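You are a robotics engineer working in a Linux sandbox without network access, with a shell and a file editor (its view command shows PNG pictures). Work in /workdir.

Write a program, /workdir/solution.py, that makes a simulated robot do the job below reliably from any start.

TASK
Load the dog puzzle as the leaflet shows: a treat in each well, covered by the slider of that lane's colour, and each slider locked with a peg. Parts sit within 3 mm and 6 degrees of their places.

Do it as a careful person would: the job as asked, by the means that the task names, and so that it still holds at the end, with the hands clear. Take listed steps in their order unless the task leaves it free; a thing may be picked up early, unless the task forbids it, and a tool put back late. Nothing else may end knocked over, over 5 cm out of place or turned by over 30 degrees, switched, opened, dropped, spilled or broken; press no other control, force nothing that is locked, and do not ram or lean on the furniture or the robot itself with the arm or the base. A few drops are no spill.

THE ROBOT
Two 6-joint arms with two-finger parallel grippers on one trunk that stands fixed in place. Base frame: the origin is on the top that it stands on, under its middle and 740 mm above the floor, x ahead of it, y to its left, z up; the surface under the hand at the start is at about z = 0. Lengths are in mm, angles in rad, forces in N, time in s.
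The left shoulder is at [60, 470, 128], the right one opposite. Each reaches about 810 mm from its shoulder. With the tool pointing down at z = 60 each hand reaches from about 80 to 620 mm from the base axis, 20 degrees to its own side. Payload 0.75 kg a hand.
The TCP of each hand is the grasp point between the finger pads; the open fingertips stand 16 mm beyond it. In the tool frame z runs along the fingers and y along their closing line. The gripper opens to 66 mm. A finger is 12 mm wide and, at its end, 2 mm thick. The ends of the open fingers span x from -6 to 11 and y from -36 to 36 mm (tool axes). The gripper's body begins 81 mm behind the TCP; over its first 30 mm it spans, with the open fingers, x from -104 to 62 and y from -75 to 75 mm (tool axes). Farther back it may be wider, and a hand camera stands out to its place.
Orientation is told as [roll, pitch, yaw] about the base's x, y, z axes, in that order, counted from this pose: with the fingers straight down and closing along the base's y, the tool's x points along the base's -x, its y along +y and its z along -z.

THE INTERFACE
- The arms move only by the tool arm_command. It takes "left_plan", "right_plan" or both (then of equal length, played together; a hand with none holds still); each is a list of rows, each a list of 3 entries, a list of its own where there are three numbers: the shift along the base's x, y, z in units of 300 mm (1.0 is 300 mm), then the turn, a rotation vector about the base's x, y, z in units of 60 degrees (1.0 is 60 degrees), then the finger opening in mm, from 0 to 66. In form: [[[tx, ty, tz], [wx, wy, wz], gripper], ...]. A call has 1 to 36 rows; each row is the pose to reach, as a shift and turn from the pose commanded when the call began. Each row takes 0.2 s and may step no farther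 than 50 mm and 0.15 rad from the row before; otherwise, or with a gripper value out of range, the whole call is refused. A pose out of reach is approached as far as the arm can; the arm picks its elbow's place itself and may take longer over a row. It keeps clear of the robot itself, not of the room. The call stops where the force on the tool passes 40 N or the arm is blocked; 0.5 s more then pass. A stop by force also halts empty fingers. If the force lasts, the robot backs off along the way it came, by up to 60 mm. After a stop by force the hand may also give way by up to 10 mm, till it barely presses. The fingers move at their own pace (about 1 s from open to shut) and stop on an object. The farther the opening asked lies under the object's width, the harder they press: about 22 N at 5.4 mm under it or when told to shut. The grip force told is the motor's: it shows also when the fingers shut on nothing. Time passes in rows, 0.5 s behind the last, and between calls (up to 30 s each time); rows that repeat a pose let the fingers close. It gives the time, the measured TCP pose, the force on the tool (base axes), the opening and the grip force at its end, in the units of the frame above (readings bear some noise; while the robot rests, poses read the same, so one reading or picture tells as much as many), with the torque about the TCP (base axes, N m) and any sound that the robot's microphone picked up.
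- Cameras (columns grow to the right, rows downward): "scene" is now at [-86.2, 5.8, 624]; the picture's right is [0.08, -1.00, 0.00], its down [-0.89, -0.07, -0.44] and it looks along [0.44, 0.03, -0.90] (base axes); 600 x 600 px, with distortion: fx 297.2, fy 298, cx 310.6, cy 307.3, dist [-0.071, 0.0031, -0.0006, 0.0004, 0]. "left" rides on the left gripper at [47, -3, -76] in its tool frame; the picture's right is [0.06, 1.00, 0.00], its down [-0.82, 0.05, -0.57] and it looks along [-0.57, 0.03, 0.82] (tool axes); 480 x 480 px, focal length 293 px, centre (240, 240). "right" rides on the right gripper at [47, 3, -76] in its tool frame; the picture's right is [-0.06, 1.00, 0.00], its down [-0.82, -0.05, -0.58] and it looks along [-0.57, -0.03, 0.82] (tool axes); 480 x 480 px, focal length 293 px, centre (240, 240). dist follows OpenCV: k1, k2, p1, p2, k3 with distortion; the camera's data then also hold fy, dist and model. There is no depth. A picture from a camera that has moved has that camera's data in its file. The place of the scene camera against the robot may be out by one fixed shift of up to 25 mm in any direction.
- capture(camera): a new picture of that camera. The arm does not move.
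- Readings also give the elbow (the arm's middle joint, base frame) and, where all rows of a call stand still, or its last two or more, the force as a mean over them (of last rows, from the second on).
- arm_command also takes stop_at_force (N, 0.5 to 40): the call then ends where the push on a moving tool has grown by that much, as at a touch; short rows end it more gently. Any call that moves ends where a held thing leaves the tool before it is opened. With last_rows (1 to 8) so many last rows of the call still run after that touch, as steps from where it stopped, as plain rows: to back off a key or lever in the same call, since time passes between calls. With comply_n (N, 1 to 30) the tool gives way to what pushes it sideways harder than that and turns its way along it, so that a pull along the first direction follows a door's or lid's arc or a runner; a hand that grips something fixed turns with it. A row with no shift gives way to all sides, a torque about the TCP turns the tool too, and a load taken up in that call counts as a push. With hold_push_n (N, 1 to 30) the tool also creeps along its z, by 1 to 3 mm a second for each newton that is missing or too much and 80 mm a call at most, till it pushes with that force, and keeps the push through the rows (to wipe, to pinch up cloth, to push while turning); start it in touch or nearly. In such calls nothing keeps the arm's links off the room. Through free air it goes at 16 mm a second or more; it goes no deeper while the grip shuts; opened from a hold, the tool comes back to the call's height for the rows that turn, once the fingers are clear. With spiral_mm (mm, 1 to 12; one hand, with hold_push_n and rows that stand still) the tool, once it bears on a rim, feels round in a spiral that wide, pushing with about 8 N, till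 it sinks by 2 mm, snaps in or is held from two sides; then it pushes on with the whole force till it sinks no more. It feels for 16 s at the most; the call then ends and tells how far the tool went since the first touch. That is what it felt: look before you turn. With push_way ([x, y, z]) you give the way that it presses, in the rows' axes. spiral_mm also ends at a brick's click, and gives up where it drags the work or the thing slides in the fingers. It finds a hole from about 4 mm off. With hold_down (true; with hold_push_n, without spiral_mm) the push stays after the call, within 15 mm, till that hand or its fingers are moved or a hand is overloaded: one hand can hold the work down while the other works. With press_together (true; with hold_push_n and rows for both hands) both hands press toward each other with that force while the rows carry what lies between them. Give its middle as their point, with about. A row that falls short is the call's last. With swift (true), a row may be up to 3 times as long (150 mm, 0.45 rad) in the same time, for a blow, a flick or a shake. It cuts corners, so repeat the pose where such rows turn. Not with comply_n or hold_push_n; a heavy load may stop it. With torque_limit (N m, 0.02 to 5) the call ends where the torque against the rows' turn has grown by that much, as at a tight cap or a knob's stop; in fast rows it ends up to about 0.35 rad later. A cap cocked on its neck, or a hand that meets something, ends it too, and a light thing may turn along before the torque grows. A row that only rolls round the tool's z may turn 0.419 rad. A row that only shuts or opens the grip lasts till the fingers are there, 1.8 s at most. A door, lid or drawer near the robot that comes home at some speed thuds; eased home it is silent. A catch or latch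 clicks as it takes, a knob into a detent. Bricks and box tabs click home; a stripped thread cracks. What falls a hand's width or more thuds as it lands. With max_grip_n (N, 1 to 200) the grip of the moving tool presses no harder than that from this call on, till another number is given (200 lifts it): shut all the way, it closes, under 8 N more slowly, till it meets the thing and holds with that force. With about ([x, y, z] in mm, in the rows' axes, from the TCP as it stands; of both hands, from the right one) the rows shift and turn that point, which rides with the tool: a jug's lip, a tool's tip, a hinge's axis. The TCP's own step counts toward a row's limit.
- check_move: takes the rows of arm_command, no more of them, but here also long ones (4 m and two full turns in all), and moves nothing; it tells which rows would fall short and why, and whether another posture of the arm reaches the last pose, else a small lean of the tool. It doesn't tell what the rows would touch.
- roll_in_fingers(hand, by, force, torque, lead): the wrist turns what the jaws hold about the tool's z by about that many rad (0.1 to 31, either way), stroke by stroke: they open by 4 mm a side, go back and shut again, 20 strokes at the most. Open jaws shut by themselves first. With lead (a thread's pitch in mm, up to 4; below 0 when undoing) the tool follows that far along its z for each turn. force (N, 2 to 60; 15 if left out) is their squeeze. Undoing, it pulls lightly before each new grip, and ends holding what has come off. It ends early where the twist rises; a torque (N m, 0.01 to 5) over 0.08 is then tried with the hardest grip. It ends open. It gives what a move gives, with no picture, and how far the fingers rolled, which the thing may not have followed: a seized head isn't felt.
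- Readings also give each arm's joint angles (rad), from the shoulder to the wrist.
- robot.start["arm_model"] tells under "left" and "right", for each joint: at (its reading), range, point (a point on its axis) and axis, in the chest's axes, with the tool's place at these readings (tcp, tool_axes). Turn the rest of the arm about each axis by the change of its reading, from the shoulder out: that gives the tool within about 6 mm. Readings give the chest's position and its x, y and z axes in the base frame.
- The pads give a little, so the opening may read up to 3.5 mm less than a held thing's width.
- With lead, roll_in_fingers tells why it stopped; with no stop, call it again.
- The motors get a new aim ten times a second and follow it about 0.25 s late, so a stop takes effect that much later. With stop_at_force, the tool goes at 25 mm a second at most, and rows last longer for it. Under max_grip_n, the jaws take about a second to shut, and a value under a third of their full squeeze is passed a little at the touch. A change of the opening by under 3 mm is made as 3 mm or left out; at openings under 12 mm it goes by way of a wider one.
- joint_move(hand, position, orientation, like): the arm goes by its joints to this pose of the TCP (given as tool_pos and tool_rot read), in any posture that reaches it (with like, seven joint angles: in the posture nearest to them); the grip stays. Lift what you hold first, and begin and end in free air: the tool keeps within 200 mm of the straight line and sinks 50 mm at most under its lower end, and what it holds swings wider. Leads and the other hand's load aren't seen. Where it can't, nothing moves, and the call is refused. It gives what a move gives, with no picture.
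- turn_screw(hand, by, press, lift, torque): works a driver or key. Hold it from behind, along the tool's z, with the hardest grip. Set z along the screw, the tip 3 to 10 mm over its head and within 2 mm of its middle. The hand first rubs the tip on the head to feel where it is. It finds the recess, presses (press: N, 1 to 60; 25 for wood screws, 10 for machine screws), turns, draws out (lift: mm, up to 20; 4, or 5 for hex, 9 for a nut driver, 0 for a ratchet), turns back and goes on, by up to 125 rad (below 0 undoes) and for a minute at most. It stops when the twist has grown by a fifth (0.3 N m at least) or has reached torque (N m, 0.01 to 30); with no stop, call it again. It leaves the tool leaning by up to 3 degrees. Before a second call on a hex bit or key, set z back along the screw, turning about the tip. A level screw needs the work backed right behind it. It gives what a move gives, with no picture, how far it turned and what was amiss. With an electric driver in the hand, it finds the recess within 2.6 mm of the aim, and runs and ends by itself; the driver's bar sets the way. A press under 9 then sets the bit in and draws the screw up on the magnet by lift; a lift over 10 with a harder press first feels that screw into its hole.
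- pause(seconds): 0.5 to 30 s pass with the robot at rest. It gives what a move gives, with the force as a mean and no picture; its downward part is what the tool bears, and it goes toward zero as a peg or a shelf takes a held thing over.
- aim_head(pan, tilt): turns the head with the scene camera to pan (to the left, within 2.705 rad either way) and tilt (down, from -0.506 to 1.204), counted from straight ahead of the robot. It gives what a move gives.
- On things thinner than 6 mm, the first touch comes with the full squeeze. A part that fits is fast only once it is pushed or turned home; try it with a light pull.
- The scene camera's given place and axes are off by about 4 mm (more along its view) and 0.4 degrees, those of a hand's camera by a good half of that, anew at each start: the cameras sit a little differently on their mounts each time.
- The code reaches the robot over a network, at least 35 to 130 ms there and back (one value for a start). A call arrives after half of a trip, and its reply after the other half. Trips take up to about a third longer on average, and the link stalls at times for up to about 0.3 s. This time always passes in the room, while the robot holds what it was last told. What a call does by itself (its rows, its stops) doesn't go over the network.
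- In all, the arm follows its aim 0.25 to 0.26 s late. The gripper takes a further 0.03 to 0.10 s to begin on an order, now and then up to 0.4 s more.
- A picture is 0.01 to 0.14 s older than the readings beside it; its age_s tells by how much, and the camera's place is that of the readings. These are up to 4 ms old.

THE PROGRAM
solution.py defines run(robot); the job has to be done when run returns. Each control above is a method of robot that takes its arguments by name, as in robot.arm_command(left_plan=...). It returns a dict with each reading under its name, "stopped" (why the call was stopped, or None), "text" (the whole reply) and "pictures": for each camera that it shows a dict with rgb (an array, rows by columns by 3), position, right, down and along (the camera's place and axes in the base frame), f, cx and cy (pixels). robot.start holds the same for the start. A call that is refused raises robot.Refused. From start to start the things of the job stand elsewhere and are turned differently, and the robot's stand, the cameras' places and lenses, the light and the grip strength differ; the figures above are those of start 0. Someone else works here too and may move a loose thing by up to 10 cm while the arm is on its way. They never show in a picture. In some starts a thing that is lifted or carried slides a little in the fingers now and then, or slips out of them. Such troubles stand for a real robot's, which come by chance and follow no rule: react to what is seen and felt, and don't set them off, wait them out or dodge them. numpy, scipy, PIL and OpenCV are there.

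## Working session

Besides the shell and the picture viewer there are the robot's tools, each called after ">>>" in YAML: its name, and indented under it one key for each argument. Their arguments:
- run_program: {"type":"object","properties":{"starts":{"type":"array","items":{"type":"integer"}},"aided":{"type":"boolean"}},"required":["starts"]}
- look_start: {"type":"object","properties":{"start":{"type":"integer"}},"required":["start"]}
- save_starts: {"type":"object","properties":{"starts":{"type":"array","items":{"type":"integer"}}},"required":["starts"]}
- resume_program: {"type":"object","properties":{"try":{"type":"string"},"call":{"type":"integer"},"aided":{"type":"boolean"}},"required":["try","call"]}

Start 0 reads:
time: 0.0
left_tool_pos: [324.1, 139.0, 225.4]
left_tool_rot: [0.012, 0.009, -0.005]
left_contact_force: [-0.1, 0.5, 0.0]
left_torque: [0.01, 0.0, 0.01]
left_grip_width: 65.9
left_grasp_force: 0.0
left_joint angles: [0.897, 0.232, 0.0, 1.276, 0.0, 1.649, 0.89]
left_elbow: [139.1, 370.8, 405.9]
right_tool_pos: [303.5, -180.9, 279.4]
right_tool_rot: [-0.012, 0.011, 0.003]
right_contact_force: [-0.2, -0.5, -0.4]
right_torque: [0.02, -0.03, 0.01]
right_grip_width: 65.9
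right_grasp_force: 0.0
right_joint angles: [0.871, 0.093, 0.0, 1.285, 0.0, 1.78, 0.866]
right_elbow: [116.2, -404.1, 421.2]
chest position: [0.1, 0.1, 128.1]
chest axes: [[1.0, -0.0002, 0.0], [0.0002, 1.0, 0.0], [0.0, 0.0, 1.0]]
head pan, tilt: [0.079, 1.11]
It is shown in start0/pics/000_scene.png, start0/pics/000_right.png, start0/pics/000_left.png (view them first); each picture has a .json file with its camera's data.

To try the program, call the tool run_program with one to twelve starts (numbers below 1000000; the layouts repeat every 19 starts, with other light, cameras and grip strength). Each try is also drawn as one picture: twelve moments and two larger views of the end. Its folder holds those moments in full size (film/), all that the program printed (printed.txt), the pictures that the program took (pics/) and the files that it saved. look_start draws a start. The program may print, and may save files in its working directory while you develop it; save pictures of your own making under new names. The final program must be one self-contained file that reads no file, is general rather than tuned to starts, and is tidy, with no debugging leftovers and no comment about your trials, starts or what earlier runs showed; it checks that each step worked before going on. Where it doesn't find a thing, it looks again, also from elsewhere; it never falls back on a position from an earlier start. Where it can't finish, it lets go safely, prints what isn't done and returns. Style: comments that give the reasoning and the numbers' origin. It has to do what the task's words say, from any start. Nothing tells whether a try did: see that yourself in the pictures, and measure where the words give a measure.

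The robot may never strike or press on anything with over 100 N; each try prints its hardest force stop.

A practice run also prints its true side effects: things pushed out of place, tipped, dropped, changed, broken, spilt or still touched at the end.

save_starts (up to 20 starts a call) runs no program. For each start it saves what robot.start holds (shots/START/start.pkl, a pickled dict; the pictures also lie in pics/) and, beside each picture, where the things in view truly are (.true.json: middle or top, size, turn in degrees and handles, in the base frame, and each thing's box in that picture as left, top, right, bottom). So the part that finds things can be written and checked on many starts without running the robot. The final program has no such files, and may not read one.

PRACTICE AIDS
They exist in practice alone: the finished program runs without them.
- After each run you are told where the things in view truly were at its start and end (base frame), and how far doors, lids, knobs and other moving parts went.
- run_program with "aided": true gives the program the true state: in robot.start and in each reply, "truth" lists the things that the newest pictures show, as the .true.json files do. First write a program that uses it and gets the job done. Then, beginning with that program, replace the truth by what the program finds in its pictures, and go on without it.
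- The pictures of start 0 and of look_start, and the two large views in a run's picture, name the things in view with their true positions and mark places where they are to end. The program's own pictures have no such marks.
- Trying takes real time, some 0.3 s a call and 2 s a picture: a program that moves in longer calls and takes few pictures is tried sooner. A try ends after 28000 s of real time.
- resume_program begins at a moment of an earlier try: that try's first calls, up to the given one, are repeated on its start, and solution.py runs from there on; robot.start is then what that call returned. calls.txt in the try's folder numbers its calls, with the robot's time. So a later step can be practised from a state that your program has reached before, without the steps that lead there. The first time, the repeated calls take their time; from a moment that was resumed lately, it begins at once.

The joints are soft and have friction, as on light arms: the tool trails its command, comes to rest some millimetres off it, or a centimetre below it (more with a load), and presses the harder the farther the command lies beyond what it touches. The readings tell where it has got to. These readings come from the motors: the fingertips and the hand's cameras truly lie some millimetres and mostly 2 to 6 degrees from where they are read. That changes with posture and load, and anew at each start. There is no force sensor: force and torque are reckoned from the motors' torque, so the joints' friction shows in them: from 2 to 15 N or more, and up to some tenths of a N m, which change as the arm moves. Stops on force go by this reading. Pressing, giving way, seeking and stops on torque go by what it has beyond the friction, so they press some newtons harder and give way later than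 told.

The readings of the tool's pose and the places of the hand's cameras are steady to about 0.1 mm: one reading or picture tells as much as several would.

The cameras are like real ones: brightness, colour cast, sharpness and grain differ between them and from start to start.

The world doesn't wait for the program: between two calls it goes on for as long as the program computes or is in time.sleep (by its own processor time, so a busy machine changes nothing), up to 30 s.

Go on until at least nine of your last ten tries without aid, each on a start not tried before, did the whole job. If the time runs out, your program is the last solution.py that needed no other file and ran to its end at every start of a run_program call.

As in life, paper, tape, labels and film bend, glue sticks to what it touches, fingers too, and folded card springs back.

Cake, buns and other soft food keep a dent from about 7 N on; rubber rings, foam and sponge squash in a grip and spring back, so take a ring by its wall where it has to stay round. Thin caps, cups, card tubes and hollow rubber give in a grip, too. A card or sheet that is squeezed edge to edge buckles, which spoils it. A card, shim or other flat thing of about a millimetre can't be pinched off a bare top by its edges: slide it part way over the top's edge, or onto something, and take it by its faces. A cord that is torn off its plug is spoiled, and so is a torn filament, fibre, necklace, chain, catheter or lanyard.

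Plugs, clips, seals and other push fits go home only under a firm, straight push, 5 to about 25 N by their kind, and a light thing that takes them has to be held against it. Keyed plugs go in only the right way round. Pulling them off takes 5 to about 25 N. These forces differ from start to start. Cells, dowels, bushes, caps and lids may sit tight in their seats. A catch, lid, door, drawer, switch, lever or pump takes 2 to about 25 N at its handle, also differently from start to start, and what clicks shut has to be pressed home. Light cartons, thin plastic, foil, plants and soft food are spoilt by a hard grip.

```bash
cd /workdir; ls -laR . | head -60; cat start0/pics/*.json; nproc; free -g; python3 -c "import cv2, scipy, numpy; print(cv2.__version__, scipy.__version__, numpy.__version__)"
```

```text
.:
total 16
drwxr-xr-x  4 agent agent 4096 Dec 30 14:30 .
drwxr-xr-x 22 root  root  4096 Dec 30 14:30 ..
drwxr-xr-x  2 agent agent 4096 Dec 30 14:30 pics
drwxr-xr-x  3 agent agent 4096 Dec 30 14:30 start0

./pics:
total 8
drwxr-xr-x 2 agent agent 4096 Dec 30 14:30 .
drwxr-xr-x 4 agent agent 4096 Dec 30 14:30 ..

./start0:
total 12
drwxr-xr-x 3 agent agent 4096 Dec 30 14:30 .
drwxr-xr-x 4 agent agent 4096 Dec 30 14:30 ..
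drwxr-xr-x 2 agent agent 4096 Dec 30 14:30 pics

./start0/pics:
total 1020
drwxr-xr-x 2 agent agent   4096 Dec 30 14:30 .
drwxr-xr-x 3 agent agent   4096 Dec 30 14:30 ..
-rw-r--r-- 1 agent agent    194 Jan  1  1970 000_left.json
-rw-r--r-- 1 agent agent 281798 Jan  1  1970 000_left.png
-rw-r--r-- 1 agent agent    198 Jan  1  1970 000_right.json
-rw-r--r-- 1 agent agent 252557 Jan  1  1970 000_right.png
-rw-r--r-- 1 agent agent    270 Jan  1  1970 000_scene.json
-rw-r--r-- 1 agent agent 485841 Jan  1  1970 000_scene.png
{"position": [278.3, 135.5, 301.8], "right": [-0.0528, 0.9986, 0.0107], "down": [0.8215, 0.0373, 0.569], "along": [0.5677, 0.0387, -0.8223], "f": 293.4, "cx": 240.0, "cy": 240.0, "age_s": 0.025}{"position": [256.9, -178.4, 355.0], "right": [0.0565, 0.9983, -0.0139], "down": [0.8217, -0.0386, 0.5686], "along": [0.5671, -0.0436, -0.8225], "f": 293.4, "cx": 240.0, "cy": 240.0, "age_s": 0.025}{"position": [-86.2, 5.8, 624.0], "right": [0.0778, -0.997, 0.0], "down": [-0.8929, -0.0697, -0.4448], "along": [0.4434, 0.0346, -0.8956], "f": 297.2, "cx": 310.6, "cy": 307.3, "fy": 298.0, "dist": [-0.071, 0.0031, -0.0006, 0.0004, 0], "model": "radial", "age_s": 0.014}2
               total        used        free      shared  buff/cache   available
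Mem:               3           0           3           0           0           3
Swap:              0           0           0
4.12.0 1.16.1 2.3.5
```

View /workdir/start0/pics/000_scene.png

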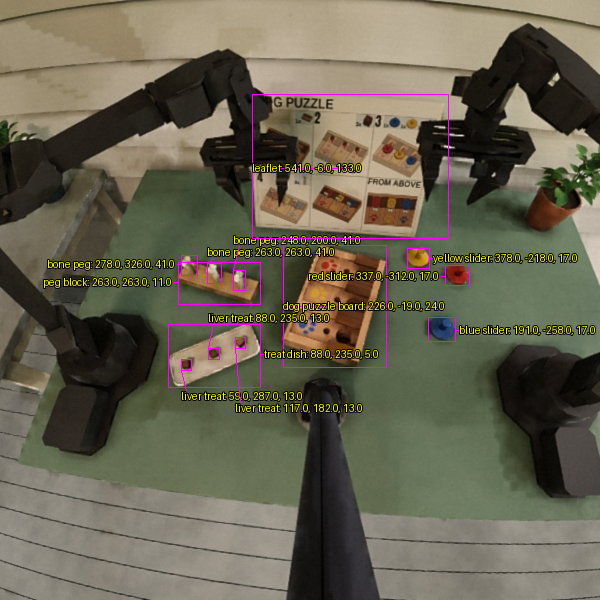

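View /workdir/start0/pics/000_left.png

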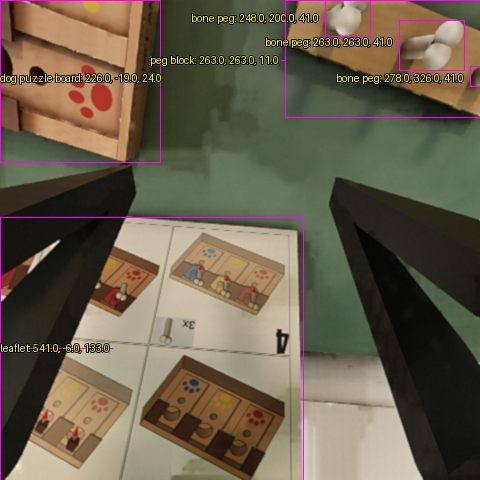

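View /workdir/start0/pics/000_right.png

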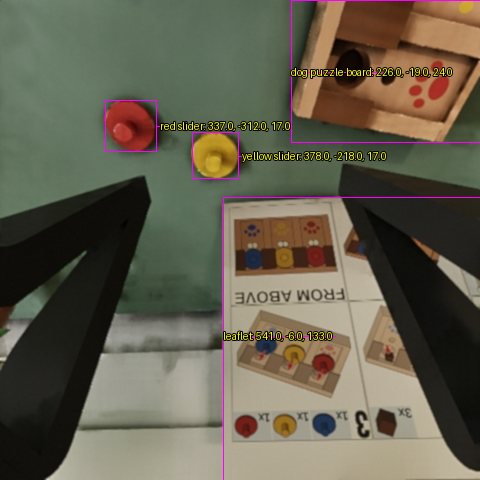

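>>> save_starts:
  starts: [0,1,2,3,4,5,6,7,8,9,10,11,12,13,14,15,16,17,18]

```text
shots/0: start.pkl, pics/000_scene.true.json, pics/000_right.true.json, pics/000_left.true.json
shots/1: start.pkl, pics/000_scene.true.json, pics/000_right.true.json, pics/000_left.true.json
shots/2: start.pkl, pics/000_scene.true.json, pics/000_right.true.json, pics/000_left.true.json
shots/3: start.pkl, pics/000_scene.true.json, pics/000_right.true.json, pics/000_left.true.json
shots/4: start.pkl, pics/000_scene.true.json, pics/000_right.true.json, pics/000_left.true.json
shots/5: start.pkl, pics/000_scene.true.json, pics/000_right.true.json, pics/000_left.true.json
shots/6: start.pkl, pics/000_scene.true.json, pics/000_right.true.json, pics/000_left.true.json
shots/7: start.pkl, pics/000_scene.true.json, pics/000_right.true.json, pics/000_left.true.json
shots/8: start.pkl, pics/000_scene.true.json, pics/000_right.true.json, pics/000_left.true.json
shots/9: start.pkl, pics/000_scene.true.json, pics/000_right.true.json, pics/000_left.true.json
shots/10: start.pkl, pics/000_scene.true.json, pics/000_right.true.json, pics/000_left.true.json
shots/11: start.pkl, pics/000_scene.true.json, pics/000_right.true.json, pics/000_left.true.json
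shots/12: start.pkl, pics/000_scene.true.json, pics/000_right.true.json, pics/000_left.true.json
shots/13: start.pkl, pics/000_scene.true.json, pics/000_right.true.json, pics/000_left.true.json
shots/14: start.pkl, pics/000_scene.true.json, pics/000_right.true.json, pics/000_left.true.json
shots/15: start.pkl, pics/000_scene.true.json, pics/000_right.true.json, pics/000_left.true.json
shots/16: start.pkl, pics/000_scene.true.json, pics/000_right.true.json, pics/000_left.true.json
shots/17: start.pkl, pics/000_scene.true.json, pics/000_right.true.json, pics/000_left.true.json
shots/18: start.pkl, pics/000_scene.true.json, pics/000_right.true.json, pics/000_left.true.json
```

```bash
cd /workdir; ls shots/0 shots/0/pics; cat shots/0/pics/000_scene.true.json; echo; python3 -c "
import pickle
d=pickle.load(open('shots/0/start.pkl','rb'))
for k,v in d.items():
    if k=='pictures':
        for c,p in v.items(): print(c,{a:(b if a!='rgb' else b.shape) for a,b in p.items()})
    else: print(repr(k),v)
"
```

```text
shots/0:
pics
start.pkl

shots/0/pics:
000_left.json
000_left.png
000_left.true.json
000_right.json
000_right.png
000_right.true.json
000_scene.json
000_scene.png
000_scene.true.json
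{"time_s": 0.0, "things": [{"name": "dog puzzle board", "centre": [226.0, -19.0, 24.0], "size": [250.0, 160.0, 48.0], "yaw": 166.0, "tilt": 0, "foot_top_z": [0.0, 48.0], "box": [283, 245, 386, 367]}, {"name": "liver treat", "centre": [59.0, 287.0, 13.0], "size": [17.0, 17.0, 17.0], "yaw": -76.0, "tilt": 0, "foot_top_z": [4.0, 21.0], "box": [181, 359, 191, 370]}, {"name": "red slider", "centre": [337.0, -312.0, 17.0], "size": [56.0, 56.0, 33.0], "yaw": -132.0, "tilt": 0, "foot_top_z": [0.0, 33.0], "box": [445, 265, 469, 285]}, {"name": "bone peg", "centre": [278.0, 326.0, 41.0], "size": [28.0, 16.0, 72.0], "yaw": -14.0, "tilt": 0, "foot_top_z": [5.0, 77.0], "box": [181, 255, 197, 275]}, {"name": "liver treat", "centre": [88.0, 235.0, 13.0], "size": [17.0, 17.0, 17.0], "yaw": -56.0, "tilt": 0, "foot_top_z": [4.0, 21.0], "box": [208, 348, 219, 359]}, {"name": "yellow slider", "centre": [378.0, -218.0, 17.0], "size": [56.0, 56.0, 33.0], "yaw": 100.0, "tilt": 0, "foot_top_z": [0.0, 33.0], "box": [407, 248, 429, 268]}, {"name": "bone peg", "centre": [263.0, 263.0, 41.0], "size": [28.0, 16.0, 72.0], "yaw": -14.0, "tilt": 0, "foot_top_z": [5.0, 77.0], "box": [207, 263, 221, 283]}, {"name": "liver treat", "centre": [117.0, 182.0, 13.0], "size": [17.0, 17.0, 17.0], "yaw": -36.0, "tilt": 0, "foot_top_z": [4.0, 21.0], "box": [235, 337, 245, 348]}, {"name": "blue slider", "centre": [191.0, -258.0, 17.0], "size": [56.0, 56.0, 33.0], "yaw": -20.0, "tilt": 0, "foot_top_z": [0.0, 33.0], "box": [428, 317, 455, 341]}, {"name": "bone peg", "centre": [248.0, 200.0, 41.0], "size": [28.0, 16.0, 72.0], "yaw": -14.0, "tilt": 0, "foot_top_z": [5.0, 77.0], "box": [233, 270, 245, 290]}, {"name": "peg block", "centre": [263.0, 263.0, 11.0], "size": [190.0, 50.0, 22.0], "yaw": -104.0, "tilt": 0, "foot_top_z":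 [0.0, 22.0], "box": [178, 262, 260, 304]}, {"name": "leaflet", "centre": [541.0, -6.0, 133.0], "size": [420.0, 193.0, 265.0], "yaw": -90.0, "tilt": 0, "foot_top_z": [0.0, 265.0], "box": [252, 94, 448, 238]}, {"name": "treat dish", "centre": [88.0, 235.0, 5.0], "size": [190.0, 75.0, 9.0], "yaw": -61.0, "tilt": 0, "foot_top_z": [0.0, 9.0], "box": [168, 324, 260, 387]}]}
'stopped' None
'text' time: 0.0
left_tool_pos: [324.1, 139.0, 225.4]
left_tool_rot: [0.012, 0.009, -0.005]
left_contact_force: [-0.1, 0.5, 0.0]
left_torque: [0.01, 0.0, 0.01]
left_grip_width: 65.9
left_grasp_force: 0.0
left_joint angles: [0.897, 0.232, 0.0, 1.276, 0.0, 1.649, 0.89]
left_elbow: [139.1, 370.8, 405.9]
right_tool_pos: [303.5, -180.9, 279.4]
right_tool_rot: [-0.012, 0.011, 0.003]
right_contact_force: [-0.2, -0.5, -0.4]
right_torque: [0.02, -0.03, 0.01]
right_grip_width: 65.9
right_grasp_force: 0.0
right_joint angles: [0.871, 0.093, 0.0, 1.285, 0.0, 1.78, 0.866]
right_elbow: [116.2, -404.1, 421.2]
chest position: [0.1, 0.1, 128.1]
chest axes: [[1.0, -0.0002, 0.0], [0.0002, 1.0, 0.0], [0.0, 0.0, 1.0]]
head pan, tilt: [0.079, 1.11]
'time' 0.0
'left_tool_pos' [324.1, 139.0, 225.4]
'left_tool_rot' [0.012, 0.009, -0.005]
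'left_contact_force' [-0.1, 0.5, 0.0]
'left_torque' [0.01, 0.0, 0.01]
'left_grip_width' 65.9
'left_grasp_force' 0.0
'left_joint angles' [0.897, 0.232, 0.0, 1.276, 0.0, 1.649, 0.89]
'left_elbow' [139.1, 370.8, 405.9]
'right_tool_pos' [303.5, -180.9, 279.4]
'right_tool_rot' [-0.012, 0.011, 0.003]
'right_contact_force' [-0.2, -0.5, -0.4]
'right_torque' [0.02, -0.03, 0.01]
'right_grip_width' 65.9
'right_grasp_force' 0.0
'right_joint angles' [0.871, 0.093, 0.0, 1.285, 0.0, 1.78, 0.866]
'right_elbow' [116.2, -404.1, 421.2]
'chest position' [0.1, 0.1, 128.1]
'chest axes' [[1.0, -0.0002, 0.0], [0.0002, 1.0, 0.0], [0.0, 0.0, 1.0]]
'head pan, tilt' [0.079, 1.11]
scene {'position': array([-86.2,   5.8, 624. ]), 'right': array([ 0.0778, -0.997 ,  0.    ]), 'down': array([-0.8929, -0.0697, -0.4448]), 'along': array([ 0.4434,  0.0346, -0.8956]), 'f': 297.2, 'cx': 310.6, 'cy': 307.3, 'fy': 298.0, 'dist': array([-0.071 ,  0.0031, -0.0006,  0.0004,  0.    ]), 'model': 'radial', 'age_s': 0.014, 'rgb': (600, 600, 3)}
right {'position': array([ 256.9, -178.4,  355. ]), 'right': array([ 0.0565,  0.9983, -0.0139]), 'down': array([ 0.8217, -0.0386,  0.5686]), 'along': array([ 0.5671, -0.0436, -0.8225]), 'f': 293.4, 'cx': 240.0, 'cy': 240.0, 'age_s': 0.025, 'rgb': (480, 480, 3)}
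left {'position': array([278.3, 135.5, 301.8]), 'right': array([-0.0528,  0.9986,  0.0107]), 'down': array([0.8215, 0.0373, 0.569 ]), 'along': array([ 0.5677,  0.0387, -0.8223]), 'f': 293.4, 'cx': 240.0, 'cy': 240.0, 'age_s': 0.025, 'rgb': (480, 480, 3)}
'arm_model' {'left': {'at': [0.89727, 0.23248, 0.0, 1.27514, 0.00017, 1.64934, 0.89082], 'range': [[-3.05433, 3.05433], [-1.81514, 1.22173], [0.0, 0.0], [0.03491, 3.10669], [-3.05433, 3.05433], [-1.8326, 2.19911], [-3.05433, 3.05433]], 'point': [[60.0, 470.0, -48.0], [60.0, 470.0, 0.0], [60.0, 470.0, 0.0], [139.2, 370.7, 278.3], [263.7, 214.7, 290.9], [326.0, 136.7, 297.2], [325.0, 137.9, 192.5]], 'axis': [[0.0, 0.0, -1.0], [0.7816, 0.6238, 0.0], [0.0, 0.0, 0.0], [0.7816, 0.6238, 0.0], [-0.6225, 0.7801, -0.0633], [0.7816, 0.6237, -0.0002], [0.0097, -0.0118, 0.9999]], 'slides': [False, False, False, False, False, False, False], 'tcp': [324.1, 139.0, 97.5], 'tool_axes': [[-0.9999, 0.0057, 0.009], [0.0058, 0.9999, 0.0117], [-0.0089, 0.0118, -0.9999]]}, 'right': {'at': [0.87127, 0.0918, 0.0, 1.28474, 0.00035, 1.78093, 0.86603], 'range': [[-3.05433, 3.05433], [-1.81514, 1.22173], [0.0, 0.0], [0.03491, 3.10669], [-3.05433, 3.05433], [-1.8326, 2.19911], [-3.05433, 3.05433]], 'point': [[60.0, -470.0, -48.0], [60.0, -470.0, 0.0], [60.0, -470.0, 0.0], [115.9, -403.6, 293.3], [242.2, -253.4, 331.9], [305.4, -178.4, 351.2], [304.3, -179.6, 246.5]], 'axis': [[0.0, 0.0, 1.0], [-0.7651, 0.6439, 0.0], [0.0, 0.0, 0.0], [-0.7651, 0.6439, 0.0], [0.6317, 0.7507, 0.1931], [-0.7652, 0.6438, 0.0004], [-0.0105, -0.0118, -0.9999]], 'slides': [False, False, False, False, False, False, False], 'tcp': [303.4, -180.7, 151.5], 'tool_axes': [[-0.9999, -0.0044, 0.0097], [-0.0045, 0.9999, -0.0118], [-0.0097, -0.0118, -0.9999]]}}
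```

```bash
cd /workdir; mkdir -p v; python3 -c "
from PIL import Image, ImageDraw
for part,rng in enumerate([range(0,6),range(6,12),range(12,19)]):
    W=Image.new('RGB',(1800,1200 if part<2 else 1800))
    for k,i in enumerate(rng):
        im=Image.open(f'shots/{i}/pics/000_scene.png'); ImageDraw.Draw(im).text((5,5),str(i),fill=(255,0,0))
        W.paste(im,((k%3)*600,(k//3)*600))
    W.save(f'v/scenes{part}.png')
"
```

```text
(no output)
```

View /workdir/v/scenes0.png

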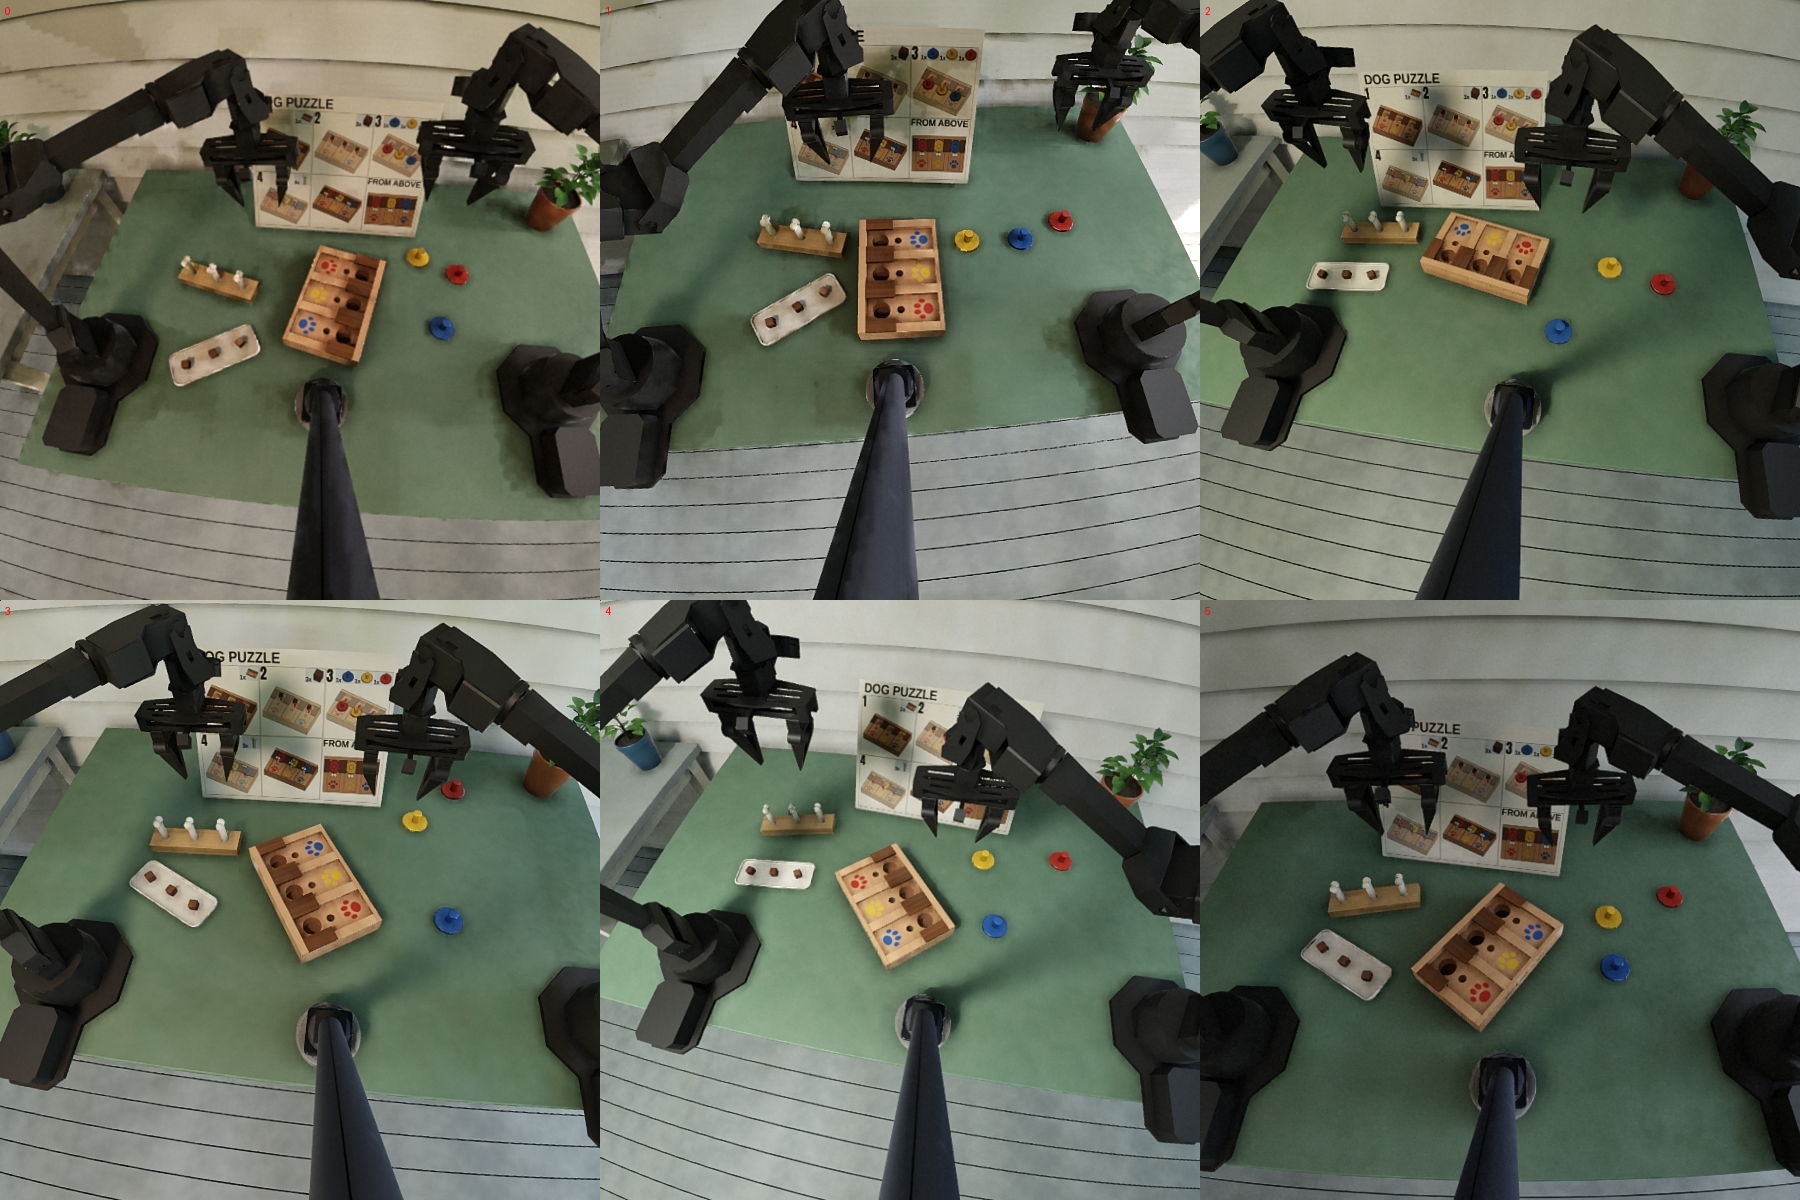

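View /workdir/v/scenes1.png

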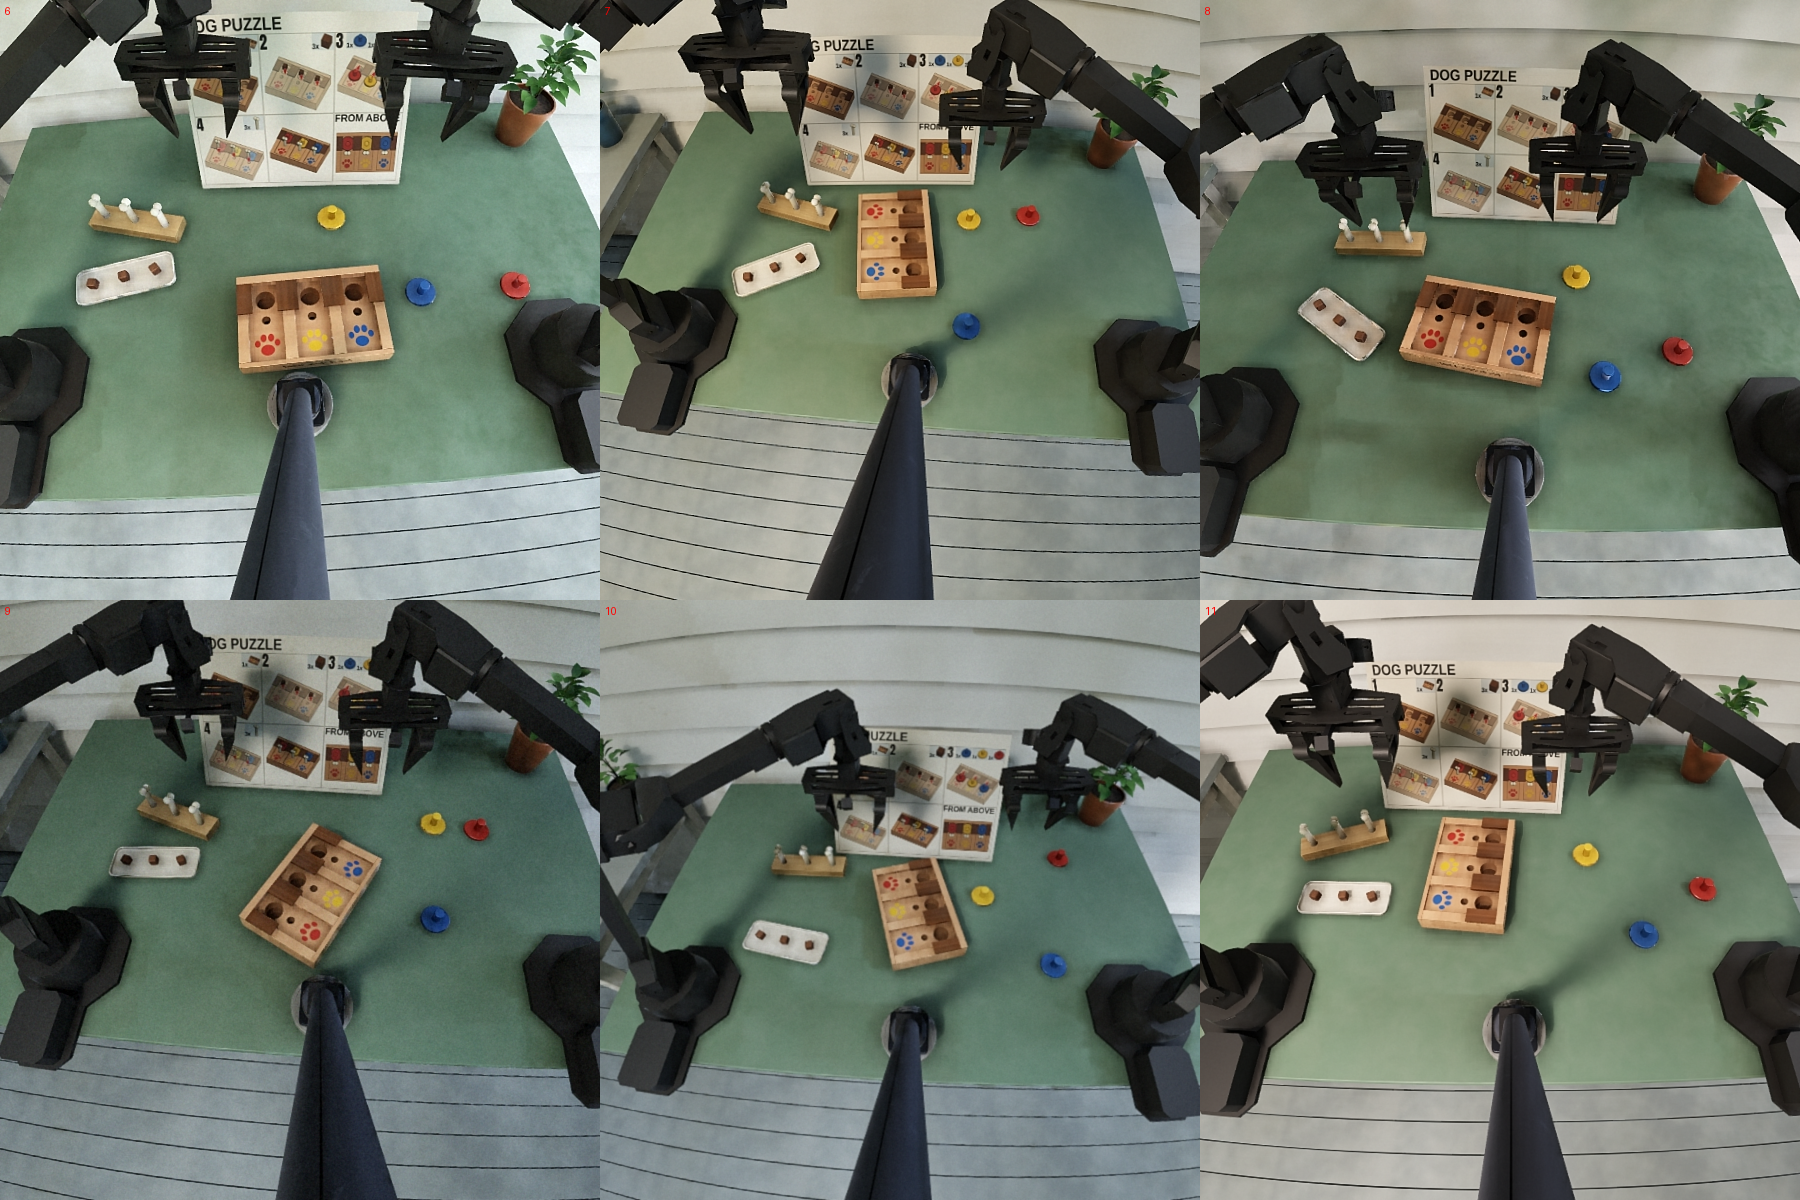

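View /workdir/v/scenes2.png

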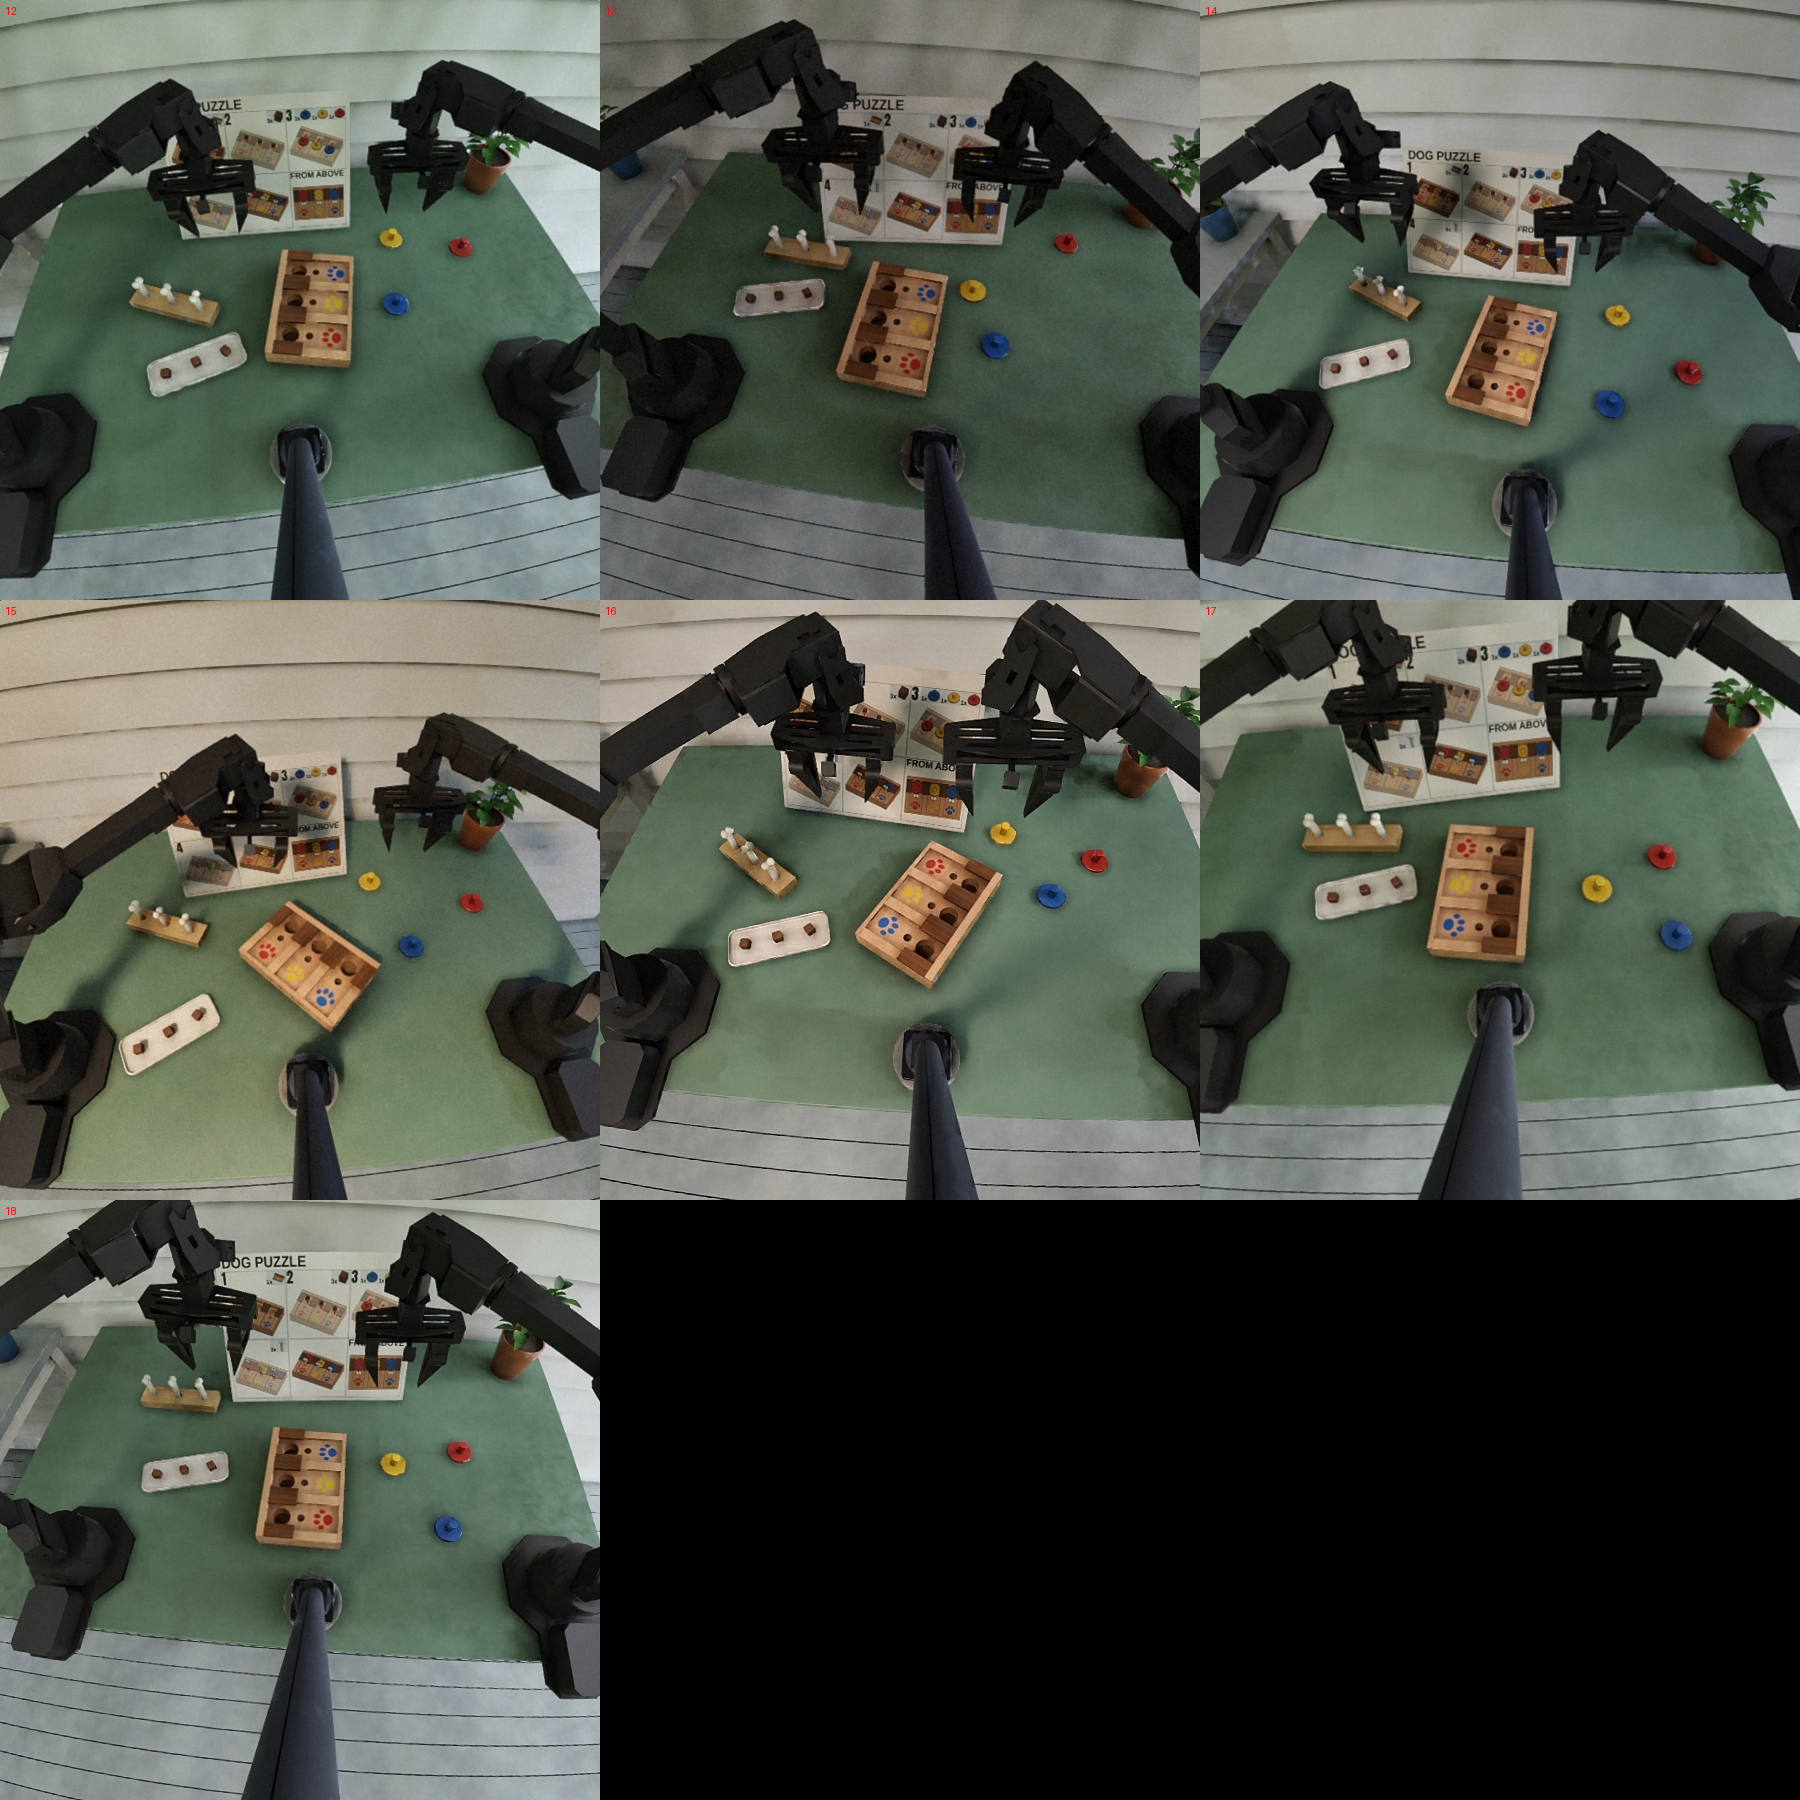

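>>> look_start:
  start: 6

```text
time: 0.0
left_tool_pos: [336.1, 106.2, 264.8]
left_tool_rot: [0.012, 0.01, -0.005]
left_contact_force: [0.7, -0.7, 0.2]
left_torque: [0.01, -0.02, 0.02]
left_grip_width: 66.0
left_grasp_force: 0.0
left_joint angles: [0.922, 0.401, 0.0, 0.887, 0.0, 1.869, 0.915]
left_elbow: [164.1, 333.0, 381.0]
right_tool_pos: [304.2, -180.0, 279.1]
right_tool_rot: [-0.009, 0.009, 0.003]
right_contact_force: [-0.4, 0.3, 0.1]
right_torque: [0.04, -0.02, -0.01]
right_grip_width: 66.0
right_grasp_force: 0.1
right_joint angles: [0.871, 0.094, 0.0, 1.283, 0.0, 1.778, 0.866]
right_elbow: [115.8, -403.0, 421.0]
chest position: [-0.4, 0.1, 127.9]
chest axes: [[1.0, -0.0002, 0.0], [0.0002, 1.0, 0.0], [0.0, 0.0, 1.0]]
head pan, tilt: [-0.058, 1.175]
pictures: runs/002_start6/pics/000_scene.png, runs/002_start6/pics/000_right.png, runs/002_start6/pics/000_left.png
```

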